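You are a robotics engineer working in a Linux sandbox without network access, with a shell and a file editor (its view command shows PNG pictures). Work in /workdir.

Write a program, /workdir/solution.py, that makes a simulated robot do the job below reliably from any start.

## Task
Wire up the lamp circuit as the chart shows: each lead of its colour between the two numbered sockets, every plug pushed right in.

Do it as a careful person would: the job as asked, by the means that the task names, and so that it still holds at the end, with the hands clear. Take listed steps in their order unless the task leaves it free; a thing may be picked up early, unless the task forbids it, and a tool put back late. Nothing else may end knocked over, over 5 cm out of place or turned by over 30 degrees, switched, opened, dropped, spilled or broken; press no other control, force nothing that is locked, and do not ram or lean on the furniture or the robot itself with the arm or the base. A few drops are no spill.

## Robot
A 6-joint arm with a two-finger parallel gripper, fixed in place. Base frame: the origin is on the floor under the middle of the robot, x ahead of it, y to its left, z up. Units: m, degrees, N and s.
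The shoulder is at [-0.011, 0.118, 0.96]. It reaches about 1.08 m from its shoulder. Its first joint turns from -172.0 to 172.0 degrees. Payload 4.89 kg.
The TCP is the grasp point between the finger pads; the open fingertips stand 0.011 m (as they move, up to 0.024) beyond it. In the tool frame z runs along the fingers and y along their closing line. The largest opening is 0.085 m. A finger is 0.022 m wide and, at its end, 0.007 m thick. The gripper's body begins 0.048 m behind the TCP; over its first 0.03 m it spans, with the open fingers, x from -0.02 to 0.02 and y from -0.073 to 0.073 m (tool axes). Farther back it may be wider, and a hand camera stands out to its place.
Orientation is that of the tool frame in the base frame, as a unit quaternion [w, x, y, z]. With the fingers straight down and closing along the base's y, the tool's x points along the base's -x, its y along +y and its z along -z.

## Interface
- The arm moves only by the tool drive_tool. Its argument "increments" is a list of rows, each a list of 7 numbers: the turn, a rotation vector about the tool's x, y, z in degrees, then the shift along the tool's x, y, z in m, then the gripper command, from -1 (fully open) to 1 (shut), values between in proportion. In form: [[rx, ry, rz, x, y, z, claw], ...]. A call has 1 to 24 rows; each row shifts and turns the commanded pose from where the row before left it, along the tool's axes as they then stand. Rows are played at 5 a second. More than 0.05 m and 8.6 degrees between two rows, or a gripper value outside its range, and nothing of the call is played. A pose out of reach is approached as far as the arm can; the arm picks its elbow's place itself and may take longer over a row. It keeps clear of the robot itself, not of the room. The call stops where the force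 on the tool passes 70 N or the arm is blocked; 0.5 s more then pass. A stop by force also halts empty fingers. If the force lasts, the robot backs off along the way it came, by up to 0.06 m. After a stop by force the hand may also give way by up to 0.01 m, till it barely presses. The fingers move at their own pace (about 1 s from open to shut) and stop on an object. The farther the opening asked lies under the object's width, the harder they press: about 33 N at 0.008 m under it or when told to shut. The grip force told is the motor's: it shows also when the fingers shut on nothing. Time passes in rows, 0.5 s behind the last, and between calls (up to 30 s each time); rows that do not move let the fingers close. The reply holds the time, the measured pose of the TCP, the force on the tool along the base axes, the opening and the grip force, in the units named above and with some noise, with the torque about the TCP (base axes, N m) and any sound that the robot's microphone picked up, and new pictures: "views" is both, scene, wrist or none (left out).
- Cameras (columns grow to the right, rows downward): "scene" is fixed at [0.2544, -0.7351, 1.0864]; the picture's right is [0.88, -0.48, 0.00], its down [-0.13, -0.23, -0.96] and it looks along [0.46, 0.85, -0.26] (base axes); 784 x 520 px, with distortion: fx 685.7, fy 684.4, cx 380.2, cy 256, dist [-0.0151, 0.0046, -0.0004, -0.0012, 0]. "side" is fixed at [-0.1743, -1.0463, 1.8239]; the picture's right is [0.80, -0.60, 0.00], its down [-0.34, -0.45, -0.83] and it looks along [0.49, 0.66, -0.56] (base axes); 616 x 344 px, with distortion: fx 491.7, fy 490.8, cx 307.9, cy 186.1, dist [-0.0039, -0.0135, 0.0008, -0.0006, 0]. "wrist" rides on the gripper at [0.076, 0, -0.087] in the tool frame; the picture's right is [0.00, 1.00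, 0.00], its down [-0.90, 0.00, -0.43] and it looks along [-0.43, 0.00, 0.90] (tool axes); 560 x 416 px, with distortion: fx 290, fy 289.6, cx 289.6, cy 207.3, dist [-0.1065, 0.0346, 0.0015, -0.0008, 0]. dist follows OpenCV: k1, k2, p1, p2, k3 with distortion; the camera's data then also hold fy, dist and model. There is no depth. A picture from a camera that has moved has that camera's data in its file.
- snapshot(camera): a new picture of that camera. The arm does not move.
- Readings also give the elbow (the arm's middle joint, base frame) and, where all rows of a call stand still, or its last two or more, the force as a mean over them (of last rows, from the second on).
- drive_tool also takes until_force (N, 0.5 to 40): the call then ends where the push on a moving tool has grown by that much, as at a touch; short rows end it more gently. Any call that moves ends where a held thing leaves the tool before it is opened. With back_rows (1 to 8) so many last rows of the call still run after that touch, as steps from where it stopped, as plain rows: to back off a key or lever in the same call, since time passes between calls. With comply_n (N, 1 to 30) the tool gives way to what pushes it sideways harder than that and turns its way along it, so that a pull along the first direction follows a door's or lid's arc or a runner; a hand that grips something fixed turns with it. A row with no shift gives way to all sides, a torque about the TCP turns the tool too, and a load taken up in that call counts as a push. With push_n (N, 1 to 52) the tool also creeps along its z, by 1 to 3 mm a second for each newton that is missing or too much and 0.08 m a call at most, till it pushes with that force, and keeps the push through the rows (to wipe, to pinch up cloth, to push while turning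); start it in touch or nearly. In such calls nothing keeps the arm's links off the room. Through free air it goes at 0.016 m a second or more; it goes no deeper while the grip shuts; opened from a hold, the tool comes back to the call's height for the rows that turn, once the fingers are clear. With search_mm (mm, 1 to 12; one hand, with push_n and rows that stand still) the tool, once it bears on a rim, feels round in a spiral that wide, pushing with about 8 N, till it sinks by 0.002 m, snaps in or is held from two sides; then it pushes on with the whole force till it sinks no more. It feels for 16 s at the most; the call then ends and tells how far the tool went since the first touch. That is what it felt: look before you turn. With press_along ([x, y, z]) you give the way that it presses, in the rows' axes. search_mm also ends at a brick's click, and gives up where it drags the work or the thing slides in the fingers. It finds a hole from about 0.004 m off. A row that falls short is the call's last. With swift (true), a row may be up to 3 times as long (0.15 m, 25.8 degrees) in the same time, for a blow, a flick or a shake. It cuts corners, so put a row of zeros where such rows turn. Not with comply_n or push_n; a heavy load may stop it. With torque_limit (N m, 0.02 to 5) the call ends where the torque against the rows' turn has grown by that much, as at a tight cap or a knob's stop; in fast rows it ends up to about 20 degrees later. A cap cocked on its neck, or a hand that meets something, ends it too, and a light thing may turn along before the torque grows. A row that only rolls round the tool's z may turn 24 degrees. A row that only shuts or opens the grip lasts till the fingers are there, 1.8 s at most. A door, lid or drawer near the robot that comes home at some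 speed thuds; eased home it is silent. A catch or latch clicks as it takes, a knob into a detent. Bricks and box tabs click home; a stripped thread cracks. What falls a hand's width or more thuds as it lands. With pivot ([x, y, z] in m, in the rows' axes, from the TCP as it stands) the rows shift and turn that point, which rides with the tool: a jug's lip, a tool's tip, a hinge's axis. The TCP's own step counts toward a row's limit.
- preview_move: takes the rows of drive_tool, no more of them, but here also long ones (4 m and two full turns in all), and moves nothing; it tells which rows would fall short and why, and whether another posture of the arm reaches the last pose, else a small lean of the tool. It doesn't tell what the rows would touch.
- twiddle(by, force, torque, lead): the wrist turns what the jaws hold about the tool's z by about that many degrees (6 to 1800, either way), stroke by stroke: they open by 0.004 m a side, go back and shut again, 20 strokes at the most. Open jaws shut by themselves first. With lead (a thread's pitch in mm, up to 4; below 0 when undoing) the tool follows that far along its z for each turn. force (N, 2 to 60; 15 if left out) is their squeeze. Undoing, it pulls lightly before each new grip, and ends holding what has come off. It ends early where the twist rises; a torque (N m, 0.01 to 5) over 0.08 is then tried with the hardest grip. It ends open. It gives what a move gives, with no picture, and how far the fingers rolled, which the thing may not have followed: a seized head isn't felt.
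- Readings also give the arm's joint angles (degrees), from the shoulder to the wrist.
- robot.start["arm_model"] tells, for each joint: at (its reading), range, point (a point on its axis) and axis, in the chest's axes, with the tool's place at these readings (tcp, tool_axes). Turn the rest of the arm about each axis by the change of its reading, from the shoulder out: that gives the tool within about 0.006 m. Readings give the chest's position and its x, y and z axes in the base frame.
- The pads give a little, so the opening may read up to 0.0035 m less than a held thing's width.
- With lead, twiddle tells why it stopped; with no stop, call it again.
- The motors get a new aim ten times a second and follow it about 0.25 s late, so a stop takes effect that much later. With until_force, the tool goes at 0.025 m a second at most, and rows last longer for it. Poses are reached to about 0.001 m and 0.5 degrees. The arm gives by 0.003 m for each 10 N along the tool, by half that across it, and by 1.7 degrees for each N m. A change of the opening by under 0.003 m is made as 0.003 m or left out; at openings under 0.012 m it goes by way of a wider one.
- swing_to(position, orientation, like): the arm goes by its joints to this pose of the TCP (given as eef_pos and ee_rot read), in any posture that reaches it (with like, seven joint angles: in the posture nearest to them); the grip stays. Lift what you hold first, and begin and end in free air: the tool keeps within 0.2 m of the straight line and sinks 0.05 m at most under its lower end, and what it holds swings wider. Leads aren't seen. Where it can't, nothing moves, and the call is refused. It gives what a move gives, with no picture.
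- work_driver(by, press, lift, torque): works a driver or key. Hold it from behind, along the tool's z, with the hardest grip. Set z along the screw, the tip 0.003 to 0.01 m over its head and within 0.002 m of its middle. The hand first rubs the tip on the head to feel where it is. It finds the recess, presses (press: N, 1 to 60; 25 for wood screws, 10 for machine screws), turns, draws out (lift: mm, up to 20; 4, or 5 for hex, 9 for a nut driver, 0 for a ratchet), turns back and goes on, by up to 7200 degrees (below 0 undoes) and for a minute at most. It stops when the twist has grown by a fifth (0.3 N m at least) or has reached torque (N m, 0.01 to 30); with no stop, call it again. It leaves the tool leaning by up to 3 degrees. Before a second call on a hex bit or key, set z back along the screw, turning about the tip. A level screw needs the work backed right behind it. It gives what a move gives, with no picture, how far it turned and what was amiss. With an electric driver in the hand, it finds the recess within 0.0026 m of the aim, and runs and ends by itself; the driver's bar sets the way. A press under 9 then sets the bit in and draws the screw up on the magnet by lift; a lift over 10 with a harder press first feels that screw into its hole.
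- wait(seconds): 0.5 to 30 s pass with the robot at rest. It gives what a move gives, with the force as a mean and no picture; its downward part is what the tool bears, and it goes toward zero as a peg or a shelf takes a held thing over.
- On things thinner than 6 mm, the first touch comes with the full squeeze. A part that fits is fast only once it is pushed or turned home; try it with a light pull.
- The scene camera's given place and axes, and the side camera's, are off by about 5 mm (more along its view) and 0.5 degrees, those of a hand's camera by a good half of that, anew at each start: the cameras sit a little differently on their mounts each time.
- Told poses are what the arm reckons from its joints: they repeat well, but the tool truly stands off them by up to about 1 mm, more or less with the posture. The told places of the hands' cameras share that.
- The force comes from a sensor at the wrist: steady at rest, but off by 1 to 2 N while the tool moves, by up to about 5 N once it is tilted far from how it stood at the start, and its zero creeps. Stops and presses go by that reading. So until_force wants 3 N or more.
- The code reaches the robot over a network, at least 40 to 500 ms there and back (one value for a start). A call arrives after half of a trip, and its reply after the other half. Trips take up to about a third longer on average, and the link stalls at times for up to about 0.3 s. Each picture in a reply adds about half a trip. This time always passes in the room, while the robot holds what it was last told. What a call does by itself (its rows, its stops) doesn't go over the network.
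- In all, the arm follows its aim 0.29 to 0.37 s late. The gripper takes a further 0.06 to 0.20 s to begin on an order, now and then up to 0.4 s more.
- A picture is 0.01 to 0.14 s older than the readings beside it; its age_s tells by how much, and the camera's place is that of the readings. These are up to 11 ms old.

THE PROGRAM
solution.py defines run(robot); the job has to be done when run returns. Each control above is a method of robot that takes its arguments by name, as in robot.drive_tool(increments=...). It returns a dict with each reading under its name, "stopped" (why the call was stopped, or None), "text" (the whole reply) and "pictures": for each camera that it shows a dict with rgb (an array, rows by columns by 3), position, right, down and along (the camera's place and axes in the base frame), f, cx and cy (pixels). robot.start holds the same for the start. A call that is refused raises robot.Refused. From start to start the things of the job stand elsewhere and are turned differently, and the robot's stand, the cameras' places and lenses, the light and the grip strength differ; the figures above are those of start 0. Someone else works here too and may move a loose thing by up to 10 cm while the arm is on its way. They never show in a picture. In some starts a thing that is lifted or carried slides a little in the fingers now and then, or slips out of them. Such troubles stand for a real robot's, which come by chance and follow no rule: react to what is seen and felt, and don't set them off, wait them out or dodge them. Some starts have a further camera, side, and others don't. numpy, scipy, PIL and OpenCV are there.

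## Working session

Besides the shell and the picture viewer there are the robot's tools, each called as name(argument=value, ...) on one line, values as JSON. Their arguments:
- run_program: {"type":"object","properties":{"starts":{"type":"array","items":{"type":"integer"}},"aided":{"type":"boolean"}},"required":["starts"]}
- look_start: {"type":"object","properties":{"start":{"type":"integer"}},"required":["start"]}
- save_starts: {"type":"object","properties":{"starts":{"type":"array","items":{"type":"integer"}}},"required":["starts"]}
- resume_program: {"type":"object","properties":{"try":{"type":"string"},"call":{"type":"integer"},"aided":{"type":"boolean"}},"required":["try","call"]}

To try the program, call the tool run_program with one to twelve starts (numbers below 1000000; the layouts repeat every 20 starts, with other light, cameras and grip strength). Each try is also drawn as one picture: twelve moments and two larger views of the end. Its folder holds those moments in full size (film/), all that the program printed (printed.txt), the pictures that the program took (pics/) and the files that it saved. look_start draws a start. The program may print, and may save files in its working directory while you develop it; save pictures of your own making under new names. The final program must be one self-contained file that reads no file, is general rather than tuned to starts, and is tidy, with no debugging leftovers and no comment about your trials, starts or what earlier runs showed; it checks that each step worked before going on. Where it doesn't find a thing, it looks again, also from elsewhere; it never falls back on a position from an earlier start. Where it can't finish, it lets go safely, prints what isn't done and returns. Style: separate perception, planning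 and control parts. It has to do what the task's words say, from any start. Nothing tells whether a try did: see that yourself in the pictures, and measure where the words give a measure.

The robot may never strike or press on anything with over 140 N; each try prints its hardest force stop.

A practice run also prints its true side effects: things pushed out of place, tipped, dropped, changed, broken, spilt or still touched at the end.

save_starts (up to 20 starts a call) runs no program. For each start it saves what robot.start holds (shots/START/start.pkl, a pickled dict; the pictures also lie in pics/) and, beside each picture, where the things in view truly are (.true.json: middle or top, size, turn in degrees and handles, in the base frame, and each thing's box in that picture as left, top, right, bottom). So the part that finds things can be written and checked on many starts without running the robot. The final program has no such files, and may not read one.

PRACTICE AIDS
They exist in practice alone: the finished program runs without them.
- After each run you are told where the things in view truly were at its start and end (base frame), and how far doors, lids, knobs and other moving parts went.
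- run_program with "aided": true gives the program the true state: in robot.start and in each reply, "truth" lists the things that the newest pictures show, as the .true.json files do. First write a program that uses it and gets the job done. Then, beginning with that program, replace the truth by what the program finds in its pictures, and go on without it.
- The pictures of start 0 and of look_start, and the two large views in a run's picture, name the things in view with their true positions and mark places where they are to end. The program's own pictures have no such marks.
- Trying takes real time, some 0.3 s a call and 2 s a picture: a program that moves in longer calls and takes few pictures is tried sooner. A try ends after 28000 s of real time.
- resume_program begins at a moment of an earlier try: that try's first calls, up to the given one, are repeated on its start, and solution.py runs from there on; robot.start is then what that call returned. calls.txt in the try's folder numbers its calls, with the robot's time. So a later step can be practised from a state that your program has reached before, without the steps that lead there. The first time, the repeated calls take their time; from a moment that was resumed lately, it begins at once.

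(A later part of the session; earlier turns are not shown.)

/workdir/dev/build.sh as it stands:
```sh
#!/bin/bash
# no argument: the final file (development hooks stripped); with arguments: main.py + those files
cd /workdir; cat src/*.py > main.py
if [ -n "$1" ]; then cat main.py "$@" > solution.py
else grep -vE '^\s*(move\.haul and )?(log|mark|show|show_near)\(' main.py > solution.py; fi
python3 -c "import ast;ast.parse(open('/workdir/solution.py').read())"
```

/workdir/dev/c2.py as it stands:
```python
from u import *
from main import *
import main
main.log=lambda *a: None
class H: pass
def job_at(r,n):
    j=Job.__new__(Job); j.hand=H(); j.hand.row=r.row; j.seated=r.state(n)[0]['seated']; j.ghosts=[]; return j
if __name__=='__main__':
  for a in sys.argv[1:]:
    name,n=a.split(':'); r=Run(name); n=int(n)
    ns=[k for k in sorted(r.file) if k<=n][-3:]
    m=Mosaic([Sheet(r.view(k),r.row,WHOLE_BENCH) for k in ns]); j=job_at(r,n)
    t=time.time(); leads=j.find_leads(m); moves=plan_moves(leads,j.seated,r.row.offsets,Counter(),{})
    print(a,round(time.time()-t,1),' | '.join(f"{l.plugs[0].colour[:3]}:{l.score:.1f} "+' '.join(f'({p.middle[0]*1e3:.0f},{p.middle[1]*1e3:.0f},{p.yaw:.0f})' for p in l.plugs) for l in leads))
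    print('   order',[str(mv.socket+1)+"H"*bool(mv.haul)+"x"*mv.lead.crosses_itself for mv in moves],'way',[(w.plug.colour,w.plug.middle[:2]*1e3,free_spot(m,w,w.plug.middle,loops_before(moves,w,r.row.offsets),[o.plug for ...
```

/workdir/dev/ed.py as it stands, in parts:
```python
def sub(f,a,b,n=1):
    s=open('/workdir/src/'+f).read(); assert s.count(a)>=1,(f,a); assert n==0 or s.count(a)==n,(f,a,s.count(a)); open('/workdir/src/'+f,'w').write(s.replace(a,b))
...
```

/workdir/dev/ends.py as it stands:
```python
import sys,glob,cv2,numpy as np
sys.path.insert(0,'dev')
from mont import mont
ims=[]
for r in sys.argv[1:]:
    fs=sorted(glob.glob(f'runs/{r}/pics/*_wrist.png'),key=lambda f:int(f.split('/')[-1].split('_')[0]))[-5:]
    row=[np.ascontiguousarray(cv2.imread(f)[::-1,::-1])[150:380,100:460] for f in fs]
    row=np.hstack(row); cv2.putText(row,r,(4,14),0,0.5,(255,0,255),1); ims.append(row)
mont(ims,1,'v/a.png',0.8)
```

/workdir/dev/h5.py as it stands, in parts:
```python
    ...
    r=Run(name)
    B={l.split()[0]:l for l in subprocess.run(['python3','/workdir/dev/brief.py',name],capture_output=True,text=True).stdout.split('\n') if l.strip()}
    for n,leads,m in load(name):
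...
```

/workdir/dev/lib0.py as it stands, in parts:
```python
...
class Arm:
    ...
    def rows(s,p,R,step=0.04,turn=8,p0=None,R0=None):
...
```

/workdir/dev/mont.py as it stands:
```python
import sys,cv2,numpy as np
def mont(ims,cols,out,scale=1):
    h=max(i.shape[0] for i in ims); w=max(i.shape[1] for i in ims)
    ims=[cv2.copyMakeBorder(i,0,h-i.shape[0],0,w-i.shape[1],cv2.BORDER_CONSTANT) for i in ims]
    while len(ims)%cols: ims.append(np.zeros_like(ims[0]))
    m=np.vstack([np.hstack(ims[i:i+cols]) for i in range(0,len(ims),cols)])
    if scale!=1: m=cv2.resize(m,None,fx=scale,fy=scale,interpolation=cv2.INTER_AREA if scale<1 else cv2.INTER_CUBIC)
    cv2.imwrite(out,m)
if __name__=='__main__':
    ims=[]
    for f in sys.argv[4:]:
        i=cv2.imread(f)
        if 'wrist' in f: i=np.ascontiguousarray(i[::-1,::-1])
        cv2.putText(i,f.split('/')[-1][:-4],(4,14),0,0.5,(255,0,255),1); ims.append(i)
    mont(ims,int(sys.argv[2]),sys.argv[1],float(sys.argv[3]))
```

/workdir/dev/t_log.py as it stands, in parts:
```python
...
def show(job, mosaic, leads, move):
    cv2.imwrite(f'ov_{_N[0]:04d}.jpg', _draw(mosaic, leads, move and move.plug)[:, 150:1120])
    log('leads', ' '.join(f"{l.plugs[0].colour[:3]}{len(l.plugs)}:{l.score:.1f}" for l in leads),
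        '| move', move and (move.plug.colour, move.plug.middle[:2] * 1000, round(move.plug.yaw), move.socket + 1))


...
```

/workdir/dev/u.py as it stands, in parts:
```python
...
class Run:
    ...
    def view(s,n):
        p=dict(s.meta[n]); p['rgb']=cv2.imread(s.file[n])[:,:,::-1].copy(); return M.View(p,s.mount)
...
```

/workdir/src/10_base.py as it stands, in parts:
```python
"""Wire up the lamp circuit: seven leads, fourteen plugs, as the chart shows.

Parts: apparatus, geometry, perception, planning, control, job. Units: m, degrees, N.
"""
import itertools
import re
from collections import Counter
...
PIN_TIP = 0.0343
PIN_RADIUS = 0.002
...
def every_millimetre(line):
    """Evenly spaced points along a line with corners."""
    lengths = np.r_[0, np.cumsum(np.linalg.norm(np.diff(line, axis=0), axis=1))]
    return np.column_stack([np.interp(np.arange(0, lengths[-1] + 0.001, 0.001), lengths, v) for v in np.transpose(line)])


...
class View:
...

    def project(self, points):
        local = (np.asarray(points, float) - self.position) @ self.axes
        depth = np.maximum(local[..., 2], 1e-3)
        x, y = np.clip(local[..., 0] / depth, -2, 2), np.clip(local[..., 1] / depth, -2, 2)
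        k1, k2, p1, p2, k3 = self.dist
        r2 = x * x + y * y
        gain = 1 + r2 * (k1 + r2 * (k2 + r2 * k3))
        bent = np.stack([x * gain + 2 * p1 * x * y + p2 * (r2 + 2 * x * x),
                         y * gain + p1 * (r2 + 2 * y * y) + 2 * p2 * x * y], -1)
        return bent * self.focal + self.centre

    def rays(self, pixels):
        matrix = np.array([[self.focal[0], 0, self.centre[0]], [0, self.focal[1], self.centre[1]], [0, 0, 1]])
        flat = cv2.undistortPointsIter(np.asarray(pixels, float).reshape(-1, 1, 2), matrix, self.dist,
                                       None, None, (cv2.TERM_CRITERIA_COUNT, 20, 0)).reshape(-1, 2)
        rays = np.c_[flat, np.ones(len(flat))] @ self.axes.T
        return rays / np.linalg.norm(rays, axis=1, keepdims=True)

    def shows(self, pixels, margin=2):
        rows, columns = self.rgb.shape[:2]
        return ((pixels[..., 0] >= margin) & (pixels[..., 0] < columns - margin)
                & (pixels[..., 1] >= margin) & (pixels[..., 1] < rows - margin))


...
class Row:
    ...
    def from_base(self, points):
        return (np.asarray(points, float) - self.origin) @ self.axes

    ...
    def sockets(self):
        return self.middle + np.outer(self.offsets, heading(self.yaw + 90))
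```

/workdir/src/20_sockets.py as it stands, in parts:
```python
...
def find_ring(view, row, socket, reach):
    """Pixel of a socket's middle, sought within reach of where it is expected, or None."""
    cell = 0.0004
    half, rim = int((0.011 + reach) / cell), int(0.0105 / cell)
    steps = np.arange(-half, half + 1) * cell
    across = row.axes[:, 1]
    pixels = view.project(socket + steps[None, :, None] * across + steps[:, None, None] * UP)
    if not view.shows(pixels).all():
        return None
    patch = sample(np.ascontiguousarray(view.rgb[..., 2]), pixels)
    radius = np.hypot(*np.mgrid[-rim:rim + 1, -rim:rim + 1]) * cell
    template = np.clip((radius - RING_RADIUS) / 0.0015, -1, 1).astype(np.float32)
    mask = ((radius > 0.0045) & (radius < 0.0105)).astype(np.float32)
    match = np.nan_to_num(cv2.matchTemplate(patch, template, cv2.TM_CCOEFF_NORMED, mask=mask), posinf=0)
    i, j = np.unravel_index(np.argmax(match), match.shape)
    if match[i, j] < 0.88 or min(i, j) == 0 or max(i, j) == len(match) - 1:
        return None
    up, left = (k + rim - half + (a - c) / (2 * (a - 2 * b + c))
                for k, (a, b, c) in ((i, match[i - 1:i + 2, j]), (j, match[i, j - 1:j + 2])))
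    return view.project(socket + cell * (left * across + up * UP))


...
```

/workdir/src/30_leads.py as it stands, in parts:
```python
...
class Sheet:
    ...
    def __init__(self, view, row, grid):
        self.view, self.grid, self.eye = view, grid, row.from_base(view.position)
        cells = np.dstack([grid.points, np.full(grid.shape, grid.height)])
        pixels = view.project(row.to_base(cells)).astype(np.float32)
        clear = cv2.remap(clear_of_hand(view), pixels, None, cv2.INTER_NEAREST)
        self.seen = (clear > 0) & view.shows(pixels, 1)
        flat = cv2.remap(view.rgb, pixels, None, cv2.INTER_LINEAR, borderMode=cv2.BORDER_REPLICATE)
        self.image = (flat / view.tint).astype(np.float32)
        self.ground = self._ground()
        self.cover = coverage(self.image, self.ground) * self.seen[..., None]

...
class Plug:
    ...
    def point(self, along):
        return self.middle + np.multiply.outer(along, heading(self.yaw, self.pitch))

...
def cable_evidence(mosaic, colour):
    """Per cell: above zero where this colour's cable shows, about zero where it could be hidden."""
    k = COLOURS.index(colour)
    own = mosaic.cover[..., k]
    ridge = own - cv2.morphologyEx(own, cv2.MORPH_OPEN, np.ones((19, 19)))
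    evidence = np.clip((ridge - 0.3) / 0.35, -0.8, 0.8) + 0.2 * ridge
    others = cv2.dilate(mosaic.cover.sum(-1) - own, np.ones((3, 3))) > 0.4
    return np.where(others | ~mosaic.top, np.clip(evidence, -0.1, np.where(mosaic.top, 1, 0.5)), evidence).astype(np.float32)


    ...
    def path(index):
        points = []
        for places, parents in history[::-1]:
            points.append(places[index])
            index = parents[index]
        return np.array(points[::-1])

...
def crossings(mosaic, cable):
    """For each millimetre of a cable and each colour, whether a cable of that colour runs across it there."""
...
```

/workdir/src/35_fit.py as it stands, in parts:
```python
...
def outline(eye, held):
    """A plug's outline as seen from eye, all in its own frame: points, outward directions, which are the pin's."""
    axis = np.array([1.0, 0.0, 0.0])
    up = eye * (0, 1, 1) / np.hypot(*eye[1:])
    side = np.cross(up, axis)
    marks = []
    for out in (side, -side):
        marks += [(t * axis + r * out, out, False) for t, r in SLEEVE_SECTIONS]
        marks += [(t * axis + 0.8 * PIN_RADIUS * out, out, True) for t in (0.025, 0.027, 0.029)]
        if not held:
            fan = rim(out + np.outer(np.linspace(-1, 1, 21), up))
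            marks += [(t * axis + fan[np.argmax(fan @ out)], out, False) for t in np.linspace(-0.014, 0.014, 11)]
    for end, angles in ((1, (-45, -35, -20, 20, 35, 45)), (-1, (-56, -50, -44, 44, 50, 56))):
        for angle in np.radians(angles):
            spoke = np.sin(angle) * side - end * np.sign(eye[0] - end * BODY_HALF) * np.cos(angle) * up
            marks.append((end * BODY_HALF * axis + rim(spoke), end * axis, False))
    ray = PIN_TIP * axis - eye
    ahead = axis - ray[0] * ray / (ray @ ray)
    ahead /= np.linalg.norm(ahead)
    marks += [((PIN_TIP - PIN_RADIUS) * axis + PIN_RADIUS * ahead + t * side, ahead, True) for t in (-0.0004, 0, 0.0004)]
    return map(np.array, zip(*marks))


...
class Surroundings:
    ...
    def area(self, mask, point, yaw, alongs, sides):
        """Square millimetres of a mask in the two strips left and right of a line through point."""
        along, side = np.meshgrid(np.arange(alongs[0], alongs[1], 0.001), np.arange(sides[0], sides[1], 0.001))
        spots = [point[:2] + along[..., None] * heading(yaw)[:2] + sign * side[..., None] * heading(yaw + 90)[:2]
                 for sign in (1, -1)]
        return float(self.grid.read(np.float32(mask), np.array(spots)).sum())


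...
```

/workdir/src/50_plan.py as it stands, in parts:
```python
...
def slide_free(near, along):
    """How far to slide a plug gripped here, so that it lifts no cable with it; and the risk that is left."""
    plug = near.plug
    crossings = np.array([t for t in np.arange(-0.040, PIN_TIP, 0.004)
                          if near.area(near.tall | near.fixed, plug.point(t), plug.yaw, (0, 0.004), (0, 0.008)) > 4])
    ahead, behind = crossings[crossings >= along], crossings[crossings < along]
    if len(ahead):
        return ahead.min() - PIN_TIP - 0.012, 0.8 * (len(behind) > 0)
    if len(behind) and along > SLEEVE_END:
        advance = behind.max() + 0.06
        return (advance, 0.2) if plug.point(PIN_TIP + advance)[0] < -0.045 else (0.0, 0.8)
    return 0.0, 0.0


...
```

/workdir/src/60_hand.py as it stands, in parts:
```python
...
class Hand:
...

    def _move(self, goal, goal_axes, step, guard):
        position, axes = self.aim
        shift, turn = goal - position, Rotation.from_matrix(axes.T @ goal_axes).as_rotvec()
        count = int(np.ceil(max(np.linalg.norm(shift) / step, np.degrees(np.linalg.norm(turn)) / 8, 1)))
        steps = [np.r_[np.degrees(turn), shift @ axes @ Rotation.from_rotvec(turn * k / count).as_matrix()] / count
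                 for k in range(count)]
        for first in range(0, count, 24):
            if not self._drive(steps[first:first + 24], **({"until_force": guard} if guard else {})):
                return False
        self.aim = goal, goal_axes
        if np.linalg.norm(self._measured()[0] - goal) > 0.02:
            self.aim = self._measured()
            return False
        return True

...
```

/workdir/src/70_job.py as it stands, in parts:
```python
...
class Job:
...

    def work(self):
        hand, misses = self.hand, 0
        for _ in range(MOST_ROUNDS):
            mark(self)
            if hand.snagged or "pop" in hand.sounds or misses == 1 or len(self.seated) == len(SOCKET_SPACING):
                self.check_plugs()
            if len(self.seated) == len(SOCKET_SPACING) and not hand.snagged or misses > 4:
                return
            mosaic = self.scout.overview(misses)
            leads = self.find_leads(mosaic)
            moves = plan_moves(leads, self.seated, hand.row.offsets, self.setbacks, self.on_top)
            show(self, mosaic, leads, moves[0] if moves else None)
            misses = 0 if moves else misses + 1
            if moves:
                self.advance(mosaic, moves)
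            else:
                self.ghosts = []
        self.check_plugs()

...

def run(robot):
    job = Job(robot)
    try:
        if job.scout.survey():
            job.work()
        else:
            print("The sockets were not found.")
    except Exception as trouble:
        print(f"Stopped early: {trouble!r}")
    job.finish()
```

```bash
cd /workdir/dev; cat > /tmp/e.py <<'EOF'
import sys; sys.path.insert(0,'/workdir/dev')
from ed import *
sub('10_base.py','''    return np.column_stack([np.interp(np.arange(0, lengths[-1] + 0.001, 0.001), lengths, v) for v in np.transpose(line)])
''','''    steps = np.arange(0, lengths[-1] + 0.001, 0.001)
    return np.column_stack([np.interp(steps, lengths, values) for values in np.transpose(line)])
''')
sub('10_base.py','''    def project(self, points):
''','''    def project(self, points):
        """Pixels at which points of the base frame show."""
''')
sub('10_base.py','''    def rays(self, pixels):
''','''    def rays(self, pixels):
        """Directions in the base frame that pixels look along."""
''')
sub('10_base.py','''"""Wire up the lamp circuit: seven leads, fourteen plugs, as the chart shows.

''','''"""Wire up the lamp circuit: seven leads, fourteen plugs, as the chart shows.

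The hand camera finds the row of sockets. Then, round by round, it finds the leads, one plug is
pushed into its socket or moved to where it can be gripped, and at last every plug is checked.

''')
sub('20_sockets.py','half, rim = int(','half, edge = int(')
sub('20_sockets.py','np.mgrid[-rim:rim + 1, -rim:rim + 1]','np.mgrid[-edge:edge + 1, -edge:edge + 1]')
sub('20_sockets.py','(k + rim - half','(k + edge - half')
sub('30_leads.py','self.view, self.grid, self.eye = view, grid, row.from_base(view.position)','self.grid, self.eye = grid, row.from_base(view.position)')
sub('30_leads.py','''    return np.where(others | ~mosaic.top, np.clip(evidence, -0.1, np.where(mosaic.top, 1, 0.5)), evidence).astype(np.float32)
''','''    if_hidden = np.clip(evidence, -0.1, np.where(mosaic.top, 1, 0.5))
    return np.where(others | ~mosaic.top, if_hidden, evidence).astype(np.float32)
''')
sub('35_fit.py','''    marks += [((PIN_TIP - PIN_RADIUS) * axis + PIN_RADIUS * ahead + t * side, ahead, True) for t in (-0.0004, 0, 0.0004)]
''','''    tip = (PIN_TIP - PIN_RADIUS) * axis + PIN_RADIUS * ahead
    marks += [(tip + t * side, ahead, True) for t in (-0.0004, 0, 0.0004)]
''')
sub('50_plan.py','''    crossings = np.array([t for t in np.arange(-0.040, PIN_TIP, 0.004)
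                          if near.area(near.tall | near.fixed, plug.point(t), plug.yaw, (0, 0.004), (0, 0.008)) > 4])
    ahead, behind = crossings[crossings >= along], crossings[crossings < along]
''','''    covered = np.array([t for t in np.arange(-0.040, PIN_TIP, 0.004)
                        if near.area(near.tall | near.fixed, plug.point(t), plug.yaw, (0, 0.004), (0, 0.008)) > 4])
    ahead, behind = covered[covered >= along], covered[covered < along]
''')
sub('60_hand.py','''    def _move(self, goal, goal_axes, step, guard):
''','''    def _move(self, goal, goal_axes, step, guard):
        """Go to a pose of the base frame in even rows. False if stopped, or if the arm falls short."""
''')
sub('70_job.py','''    def work(self):
''','''    def work(self):
        """Go on till all plugs are home, or no loose one is found from anywhere."""
''')
sub('70_job.py','''def run(robot):
''','''def run(robot):
    """Do the job."""
''')
EOF
python3 /tmp/e.py; cd ..; grep -n "sheet.view\|\.view\b" src/*.py dev/t_log.py dev/c2.py; dev/build.sh; python3 dev/lint.py; grep -n -i "start\b\|trial\|try\b\|tries\|debug\|log" solution.py | head -40
```

```text
dev/c2.py:12:    m=Mosaic([Sheet(r.view(k),r.row,WHOLE_BENCH) for k in ns]); j=job_at(r,n)
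no doc __init__ 9
no doc __init__ 11
no doc __init__ 18
no doc __init__ 10
1771 lines
6:Parts: apparatus, geometry, perception, planning, control, job. Units: m, degrees, N.
60:# ======================================================================== geometry
272:        seen = [entry for entry in seen if entry[2] is not None]
378:        inside = cv2.morphologyEx(bench, cv2.MORPH_CLOSE, np.ones((25, 25)))[..., None] > 0
501:    ridge = own - cv2.morphologyEx(own, cv2.MORPH_OPEN, np.ones((19, 19)))
508:def trace_cable(grid, evidence, start, yaw, ends=None):
511:    start and ends are where sleeves end; each end is a point with the yaw of its plug.
514:    spots = start + np.outer([-0.002, 0, 0.002], heading(yaw + 90)[:2])
584:        start = sheet.flatten(plug.point(SLEEVE_END))
585:        (quality, stub), reached = trace_cable(mosaic.grid, evidence, start, plug.yaw, ends)
690:        trial = posed(values)
692:            ((pixels - view.project(row.to_base(trial.middle + points @ trial.axes.T))) * normals).sum(1)
724:    return cv2.morphologyEx(np.uint8(mask), cv2.MORPH_OPEN, disc(diameter)) > 0
733:        result |= cv2.morphologyEx(np.uint8(mask), cv2.MORPH_CLOSE, line | line[::-1, ::-1]) > 0
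763:        start = np.mean([sheet.flatten(plug.point(SLEEVE_END)) for sheet in sheets], axis=0)
764:        self.cable = trace_cable(self.grid, evidence, start, plug.yaw)[0][1]
766:        self.cable_shows = (self.grid.read(evidence, self.cable) > 0.25) & np.logical_and.accumulate(on_course)
817:        trial, share = fit_plug([view], row, guess, (0.003, 0.001, 0.001, 1.0, 6), held=True, reaches=(6, 3, 2))
819:            best, agreement = trial, share
988:    return [move for share, move in sorted(rated, key=lambda entry: -entry[0]) if share > 0.5]
1161:def path_to_socket(start, socket_side, landing=None):
1168:        return [np.array([min(start[0], LANE), start[1], CARRY]), end]
1170:    return [np.array([-0.20, start[1], high]), np.array([landing[0] + 0.085, landing[1], high]),
1174:def trail_path(start, grip, spot, partner):
1180:    anchor, slack = start, np.inf
1192:    points = np.array([np.r_[(start - 0.03 * heading(grip.way))[:2], high], np.r_[spot, high], end(yaw)])
1203:        self.robot, self.reply = robot, robot.start
1763:    try:
```

run_program(starts=[149,150,153,154,142,157,159,156], aided=false)

```text
start 149: the program ran to its end; ended at 1411 s after 605 calls; force stops 0; side effects: none; picture: runs/021_start149/film.png
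truly, at the start (base frame, m): red lead middle [0.551, 0.033, 0.743]; red plug middle [0.674, 0.076, 0.746], turned -81.0 degrees; red plug middle [0.681, 0.033, 0.746], turned -82.0 degrees; red lead middle [0.488, 0.217, 0.742]; red plug middle [0.615, 0.243, 0.746], turned -88.0 degrees; red plug middle [0.617, 0.2, 0.746], turned -88.0 degrees; yellow lead middle [0.478, -0.321, 0.744]; yellow plug middle [0.579, -0.239, 0.747], turned -59.0 degrees; yellow plug middle [0.6, -0.279, 0.746], turned -66.0 degrees; yellow lead middle [0.516, -0.015, 0.743]; yellow plug middle [0.638, -0.035, 0.746], turned -106.0 degrees; yellow plug middle [0.635, -0.078, 0.746], turned -108.0 degrees; black lead middle [0.555, -0.139, 0.742]; black plug middle [0.685, -0.14, 0.746], turned -100.0 degrees; black plug middle [0.677, -0.184, 0.746], turned -100.0 degrees; green lead middle [0.544, 0.142, 0.742]
truly, at the end (base frame, m): red lead middle [0.618, 0.146, 0.752]; red plug middle [0.732, 0.268, 0.766], turned -90.0 degrees; red plug middle [0.731, 0.03, 0.766], turned -90.0 degrees; red lead middle [0.604, 0.181, 0.75]; red plug middle [0.732, 0.216, 0.766], turned -90.0 degrees; red plug middle [0.731, 0.149, 0.766], turned -90.0 degrees; yellow lead middle [0.61, -0.189, 0.752]; yellow plug middle [0.731, -0.141, 0.766], turned -90.0 degrees; yellow plug middle [0.731, -0.27, 0.766], turned -90.0 degrees; yellow lead middle [0.614, -0.093, 0.754]; yellow plug middle [0.731, -0.022, 0.766], turned -90.0 degrees; yellow plug middle [0.731, -0.204, 0.766], turned -90.0 degrees; black lead middle [0.611, 0.0, 0.751]; black plug middle [0.731, 0.097, 0.766], turned -90.0 degrees; black plug middle [0.731, -0.089, 0.766], turned -90.0 degrees; green lead middle [0.607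, -0.297, 0.75]

start 150: the program ran to its end; ended at 1440 s after 612 calls; force stops 0; side effects: none; picture: runs/021_start150/film.png
truly, at the start (base frame, m): red lead middle [0.652, 0.291, 0.742]; red plug middle [0.78, 0.272, 0.746], turned -108.0 degrees; red plug middle [0.767, 0.231, 0.746], turned -108.0 degrees; red lead middle [0.597, 0.443, 0.745]; red plug middle [0.725, 0.47, 0.746], turned 104.0 degrees; red plug middle [0.717, 0.433, 0.746], turned 82.0 degrees; yellow lead middle [0.604, -0.116, 0.742]; yellow plug middle [0.725, -0.068, 0.746], turned -78.0 degrees; yellow plug middle [0.734, -0.111, 0.746], turned -78.0 degrees; yellow lead middle [0.575, 0.108, 0.742]; yellow plug middle [0.695, 0.159, 0.746], turned -77.0 degrees; yellow plug middle [0.705, 0.116, 0.746], turned -77.0 degrees; black lead middle [0.648, 0.025, 0.742]; black plug middle [0.774, 0.056, 0.746], turned -86.0 degrees; black plug middle [0.777, 0.013, 0.746], turned -86.0 degrees; green lead middle [0.626, 0.433, 0.743]
truly, at the end (base frame, m): red lead middle [0.718, 0.348, 0.753]; red plug middle [0.831, 0.468, 0.766], turned -90.0 degrees; red plug middle [0.831, 0.231, 0.766], turned -90.0 degrees; red lead middle [0.707, 0.387, 0.753]; red plug middle [0.831, 0.417, 0.766], turned 90.0 degrees; red plug middle [0.831, 0.349, 0.766], turned 90.0 degrees; yellow lead middle [0.707, -0.002, 0.75]; yellow plug middle [0.831, 0.059, 0.766], turned -90.0 degrees; yellow plug middle [0.831, -0.07, 0.766], turned -90.0 degrees; yellow lead middle [0.711, 0.09, 0.751]; yellow plug middle [0.831, 0.178, 0.766], turned -90.0 degrees; yellow plug middle [0.831, -0.004, 0.766], turned -90.0 degrees; black lead middle [0.711, 0.204, 0.752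]; black plug middle [0.831, 0.297, 0.766], turned -90.0 degrees; black plug middle [0.831, 0.112, 0.766], turned -90.0 degrees; green lead middle [0.707, -0.098, 0.75]

start 153: the program ran to its end; ended at 1180 s after 536 calls; force stops 0; side effects: none; picture: runs/021_start153/film.png
truly, at the start (base frame, m): red lead middle [0.556, 0.018, 0.743]; red plug middle [0.681, 0.053, 0.746], turned -84.0 degrees; red plug middle [0.685, 0.009, 0.746], turned -86.0 degrees; red lead middle [0.545, 0.342, 0.742]; red plug middle [0.668, 0.299, 0.746], turned -119.0 degrees; red plug middle [0.646, 0.261, 0.746], turned -119.0 degrees; yellow lead middle [0.498, -0.309, 0.742]; yellow plug middle [0.615, -0.254, 0.746], turned -75.0 degrees; yellow plug middle [0.627, -0.297, 0.746], turned -75.0 degrees; yellow lead middle [0.493, -0.036, 0.743]; yellow plug middle [0.617, -0.07, 0.746], turned -113.0 degrees; yellow plug middle [0.6, -0.111, 0.746], turned -115.0 degrees; black lead middle [0.556, -0.138, 0.742]; black plug middle [0.688, -0.146, 0.746], turned -112.0 degrees; black plug middle [0.672, -0.187, 0.746], turned -112.0 degrees; green lead middle [0.533, 0.119, 0.742]
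truly, at the end (base frame, m): red lead middle [0.631, 0.122, 0.755]; red plug middle [0.731, 0.268, 0.766], turned -90.0 degrees; red plug middle [0.731, 0.03, 0.766], turned -90.0 degrees; red lead middle [0.604, 0.179, 0.75]; red plug middle [0.731, 0.217, 0.766], turned -90.0 degrees; red plug middle [0.731, 0.15, 0.766], turned -90.0 degrees; yellow lead middle [0.606, -0.203, 0.75]; yellow plug middle [0.731, -0.141, 0.766], turned -90.0 degrees; yellow plug middle [0.731, -0.27, 0.766], turned -90.0 degrees; yellow lead middle [0.61, -0.113, 0.752]; yellow plug middle [0.731, -0.021, 0.766], turned -90.0 degrees; yellow plug middle [0.731, -0.204, 0.766], turned -90.0 degrees; black lead middle [0.624, 0.04, 0.752]; black plug middle [0.731, 0.098, 0.766], turned -90.0 degrees; black plug middle [0.731, -0.088, 0.766], turned -90.0 degrees; green lead middle [0.606, -0.305, 0.752]

start 154: the program ran to its end; ended at 1389 s after 595 calls; force stops 0; side effects: none; picture: runs/021_start154/film.png
truly, at the start (base frame, m): red lead middle [0.588, 0.244, 0.742]; red plug middle [0.717, 0.229, 0.746], turned -107.0 degrees; red plug middle [0.704, 0.186, 0.746], turned -107.0 degrees; red lead middle [0.513, 0.41, 0.743]; red plug middle [0.645, 0.452, 0.746], turned -74.0 degrees; red plug middle [0.627, 0.432, 0.746], turned -68.0 degrees; yellow lead middle [0.571, -0.068, 0.744]; yellow plug middle [0.695, -0.087, 0.746], turned -106.0 degrees; yellow plug middle [0.69, -0.131, 0.746], turned -109.0 degrees; yellow lead middle [0.553, 0.08, 0.742]; yellow plug middle [0.675, 0.122, 0.746], turned -81.0 degrees; yellow plug middle [0.683, 0.079, 0.746], turned -81.0 degrees; black lead middle [0.493, 0.006, 0.743]; black plug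 middle [0.621, 0.041, 0.746], turned -84.0 degrees; black plug middle [0.62, -0.004, 0.746], turned -81.0 degrees; green lead middle [0.57, 0.353, 0.742]
truly, at the end (base frame, m): red lead middle [0.668, 0.35, 0.752]; red plug middle [0.781, 0.468, 0.766], turned -90.0 degrees; red plug middle [0.781, 0.23, 0.766], turned -90.0 degrees; red lead middle [0.654, 0.385, 0.75]; red plug middle [0.781, 0.416, 0.766], turned -90.0 degrees; red plug middle [0.781, 0.35, 0.766], turned -90.0 degrees; yellow lead middle [0.661, -0.017, 0.77]; yellow plug middle [0.781, 0.059, 0.766], turned 90.0 degrees; yellow plug middle [0.781, -0.07, 0.766], turned -88.0 degrees; yellow lead middle [0.661, 0.089, 0.75]; yellow plug middle [0.781, 0.178, 0.766], turned -90.0 degrees; yellow plug middle [0.781, -0.004, 0.766], turned -90.0 degrees; black lead middle [0.661, 0.203, 0.751]; black plug middle [0.781, 0.297, 0.766], turned -90.0 degrees; black plug middle [0.781, 0.111, 0.766], turned -90.0 degrees; green lead middle [0.657, -0.103, 0.75]

start 142: the program ran to its end; ended at 1335 s after 566 calls; force stops 0; side effects: none; picture: runs/021_start142/film.png
truly, at the start (base frame, m): red lead middle [0.602, 0.24, 0.744]; red plug middle [0.722, 0.194, 0.746], turned -120.0 degrees; red plug middle [0.71, 0.17, 0.746], turned -112.0 degrees; red lead middle [0.563, 0.463, 0.742]; red plug middle [0.681, 0.408, 0.746], turned -124.0 degrees; red plug middle [0.656, 0.372, 0.746], turned -124.0 degrees; yellow lead middle [0.524, -0.153, 0.742]; yellow plug middle [0.637, -0.089, 0.746], turned -70.0 degrees; yellow plug middle [0.652, -0.13, 0.746], turned -70.0 degrees; yellow lead middle [0.5, 0.14, 0.742]; yellow plug middle [0.624, 0.176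, 0.746], turned -84.0 degrees; yellow plug middle [0.629, 0.132, 0.746], turned -84.0 degrees; black lead middle [0.618, -0.042, 0.742]; black plug middle [0.73, 0.022, 0.746], turned -70.0 degrees; black plug middle [0.745, -0.019, 0.746], turned -70.0 degrees; green lead middle [0.614, 0.264, 0.743]
truly, at the end (base frame, m): red lead middle [0.669, 0.302, 0.752]; red plug middle [0.782, 0.418, 0.766], turned -90.0 degrees; red plug middle [0.781, 0.18, 0.766], turned -90.0 degrees; red lead middle [0.66, 0.363, 0.753]; red plug middle [0.781, 0.366, 0.766], turned -90.0 degrees; red plug middle [0.781, 0.299, 0.766], turned -90.0 degrees; yellow lead middle [0.656, -0.051, 0.751]; yellow plug middle [0.781, 0.009, 0.766], turned -90.0 degrees; yellow plug middle [0.781, -0.12, 0.766], turned -90.0 degrees; yellow lead middle [0.661, 0.035, 0.75]; yellow plug middle [0.781, 0.128, 0.766], turned -90.0 degrees; yellow plug middle [0.781, -0.054, 0.766], turned -90.0 degrees; black lead middle [0.661, 0.158, 0.751]; black plug middle [0.781, 0.247, 0.766], turned -90.0 degrees; black plug middle [0.781, 0.061, 0.766], turned -90.0 degrees; green lead middle [0.656, -0.15, 0.752]

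start 157: the program ran to its end; ended at 1640 s after 622 calls; force stops 0; side effects: none; picture: runs/021_start157/film.png
truly, at the start (base frame, m): red lead middle [0.608, 0.273, 0.742]; red plug middle [0.732, 0.237, 0.746], turned -109.0 degrees; red plug middle [0.715, 0.197, 0.746], turned -115.0 degrees; red lead middle [0.642, 0.401, 0.743]; red plug middle [0.751, 0.472, 0.746], turned -66.0 degrees; red plug middle [0.767, 0.43, 0.746], turned -66.0 degrees; yellow lead middle [0.577, -0.149, 0.743]; yellow plug middle [0.671, -0.059, 0.746], turned -56.0 degrees; yellow plug middle [0.696, -0.095, 0.746], turned -56.0 degrees; yellow lead middle [0.642, 0.148, 0.742]; yellow plug middle [0.771, 0.136, 0.746], turned -105.0 degrees; yellow plug middle [0.76, 0.094, 0.746], turned -105.0 degrees; black lead middle [0.635, 0.046, 0.742]; black plug middle [0.765, 0.055, 0.746], turned -96.0 degrees; black plug middle [0.76, 0.011, 0.746], turned -96.0 degrees; green lead middle [0.625, 0.333, 0.744]
truly, at the end (base frame, m): red lead middle [0.719, 0.348, 0.755]; red plug middle [0.831, 0.468, 0.766], turned 90.0 degrees; red plug middle [0.831, 0.23, 0.766], turned -90.0 degrees; red lead middle [0.704, 0.388, 0.75]; red plug middle [0.831, 0.417, 0.766], turned -90.0 degrees; red plug middle [0.831, 0.35, 0.766], turned -90.0 degrees; yellow lead middle [0.712, -0.03, 0.75]; yellow plug middle [0.831, 0.059, 0.766], turned -90.0 degrees; yellow plug middle [0.831, -0.07, 0.766], turned -90.0 degrees; yellow lead middle [0.719, 0.086, 0.766]; yellow plug middle [0.831, 0.178, 0.766], turned 90.0 degrees; yellow plug middle [0.831, -0.004, 0.766], turned 82.0 degrees; black lead middle [0.712, 0.206, 0.749]; black plug middle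 [0.831, 0.297, 0.766], turned -90.0 degrees; black plug middle [0.831, 0.112, 0.766], turned -90.0 degrees; green lead middle [0.706, -0.103, 0.752]

start 159: the program ran to its end; ended at 1335 s after 580 calls; force stops 0; side effects: none; picture: runs/021_start159/film.png
truly, at the start (base frame, m): red lead middle [0.466, 0.218, 0.743]; red plug middle [0.595, 0.225, 0.746], turned -95.0 degrees; red plug middle [0.593, 0.19, 0.746], turned -93.0 degrees; red lead middle [0.548, 0.405, 0.742]; red plug middle [0.677, 0.415, 0.746], turned -95.0 degrees; red plug middle [0.673, 0.371, 0.746], turned -95.0 degrees; yellow lead middle [0.476, -0.078, 0.742]; yellow plug middle [0.603, -0.104, 0.746], turned -111.0 degrees; yellow plug middle [0.587, -0.145, 0.746], turned -111.0 degrees; yellow lead middle [0.516, 0.151, 0.743]; yellow plug middle [0.643, 0.132, 0.746], turned -109.0 degrees; yellow plug middle [0.632, 0.089, 0.746], turned -111.0 degrees; black lead middle [0.56, 0.009, 0.742]; black plug middle [0.688, 0.03, 0.746], turned -90.0 degrees; black plug middle [0.688, -0.014, 0.746], turned -90.0 degrees; green lead middle [0.544, 0.277, 0.743]
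truly, at the end (base frame, m): red lead middle [0.624, 0.291, 0.753]; red plug middle [0.731, 0.18, 0.766], turned 90.0 degrees; red plug middle [0.732, 0.418, 0.766], turned 90.0 degrees; red lead middle [0.605, 0.328, 0.75]; red plug middle [0.732, 0.366, 0.766], turned -90.0 degrees; red plug middle [0.731, 0.299, 0.766], turned -90.0 degrees; yellow lead middle [0.606, -0.054, 0.75]; yellow plug middle [0.731, 0.009, 0.766], turned -90.0 degrees; yellow plug middle [0.731, -0.12, 0.766], turned -90.0 degrees; yellow lead middle [0.611, 0.04, 0.751]; yellow plug middle [0.731, 0.128, 0.766], turned -90.0 degrees; yellow plug middle [0.731, -0.054, 0.766], turned -90.0 degrees; black lead middle [0.611, 0.158, 0.751]; black plug middle [0.732, 0.247, 0.766], turned -90.0 degrees; black plug middle [0.731, 0.061, 0.766], turned -90.0 degrees; green lead middle [0.607, -0.153, 0.752]

start 156: the program ran to its end; ended at 1290 s after 592 calls; force stops 0; side effects: none; picture: runs/021_start156/film.png
truly, at the start (base frame, m): red lead middle [0.467, -0.001, 0.742]; red plug middle [0.594, 0.027, 0.746], turned -87.0 degrees; red plug middle [0.596, -0.017, 0.746], turned -87.0 degrees; red lead middle [0.449, 0.206, 0.742]; red plug middle [0.571, 0.256, 0.746], turned -75.0 degrees; red plug middle [0.577, 0.213, 0.746], turned -81.0 degrees; yellow lead middle [0.363, -0.294, 0.741]; yellow plug middle [0.491, -0.247, 0.746], turned -72.0 degrees; yellow plug middle [0.432, -0.211, 0.747], turned -26.0 degrees; yellow lead middle [0.512, -0.099, 0.742]; yellow plug middle [0.636, -0.06, 0.746], turned -82.0 degrees; yellow plug middle [0.642, -0.104, 0.746], turned -82.0 degrees; black lead middle [0.512, -0.183, 0.742]; black plug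 middle [0.642, -0.181, 0.746], turned -98.0 degrees; black plug middle [0.636, -0.225, 0.746], turned -98.0 degrees; green lead middle [0.503, 0.121, 0.742]
truly, at the end (base frame, m): red lead middle [0.568, 0.151, 0.752]; red plug middle [0.681, 0.268, 0.766], turned -90.0 degrees; red plug middle [0.681, 0.03, 0.766], turned -90.0 degrees; red lead middle [0.555, 0.178, 0.75]; red plug middle [0.681, 0.216, 0.766], turned -90.0 degrees; red plug middle [0.681, 0.149, 0.766], turned -90.0 degrees; yellow lead middle [0.556, -0.203, 0.75]; yellow plug middle [0.681, -0.141, 0.766], turned -90.0 degrees; yellow plug middle [0.681, -0.27, 0.766], turned -90.0 degrees; yellow lead middle [0.561, -0.11, 0.75]; yellow plug middle [0.681, -0.022, 0.766], turned -90.0 degrees; yellow plug middle [0.681, -0.204, 0.766], turned -90.0 degrees; black lead middle [0.561, 0.005, 0.752]; black plug middle [0.681, 0.097, 0.766], turned -90.0 degrees; black plug middle [0.681, -0.089, 0.766], turned -90.0 degrees; green lead middle [0.556, -0.304, 0.75]
```

```bash
cd /workdir; cp solution.py dev/final_021.py; for r in runs/021_*; do echo $r: $(cat $r/printed.txt); done; python3 dev/ends.py $(ls runs | grep ^021_)
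```

```text
runs/021_start142:
runs/021_start149:
runs/021_start150:
runs/021_start153:
runs/021_start154:
runs/021_start156:
runs/021_start157:
runs/021_start159:
```

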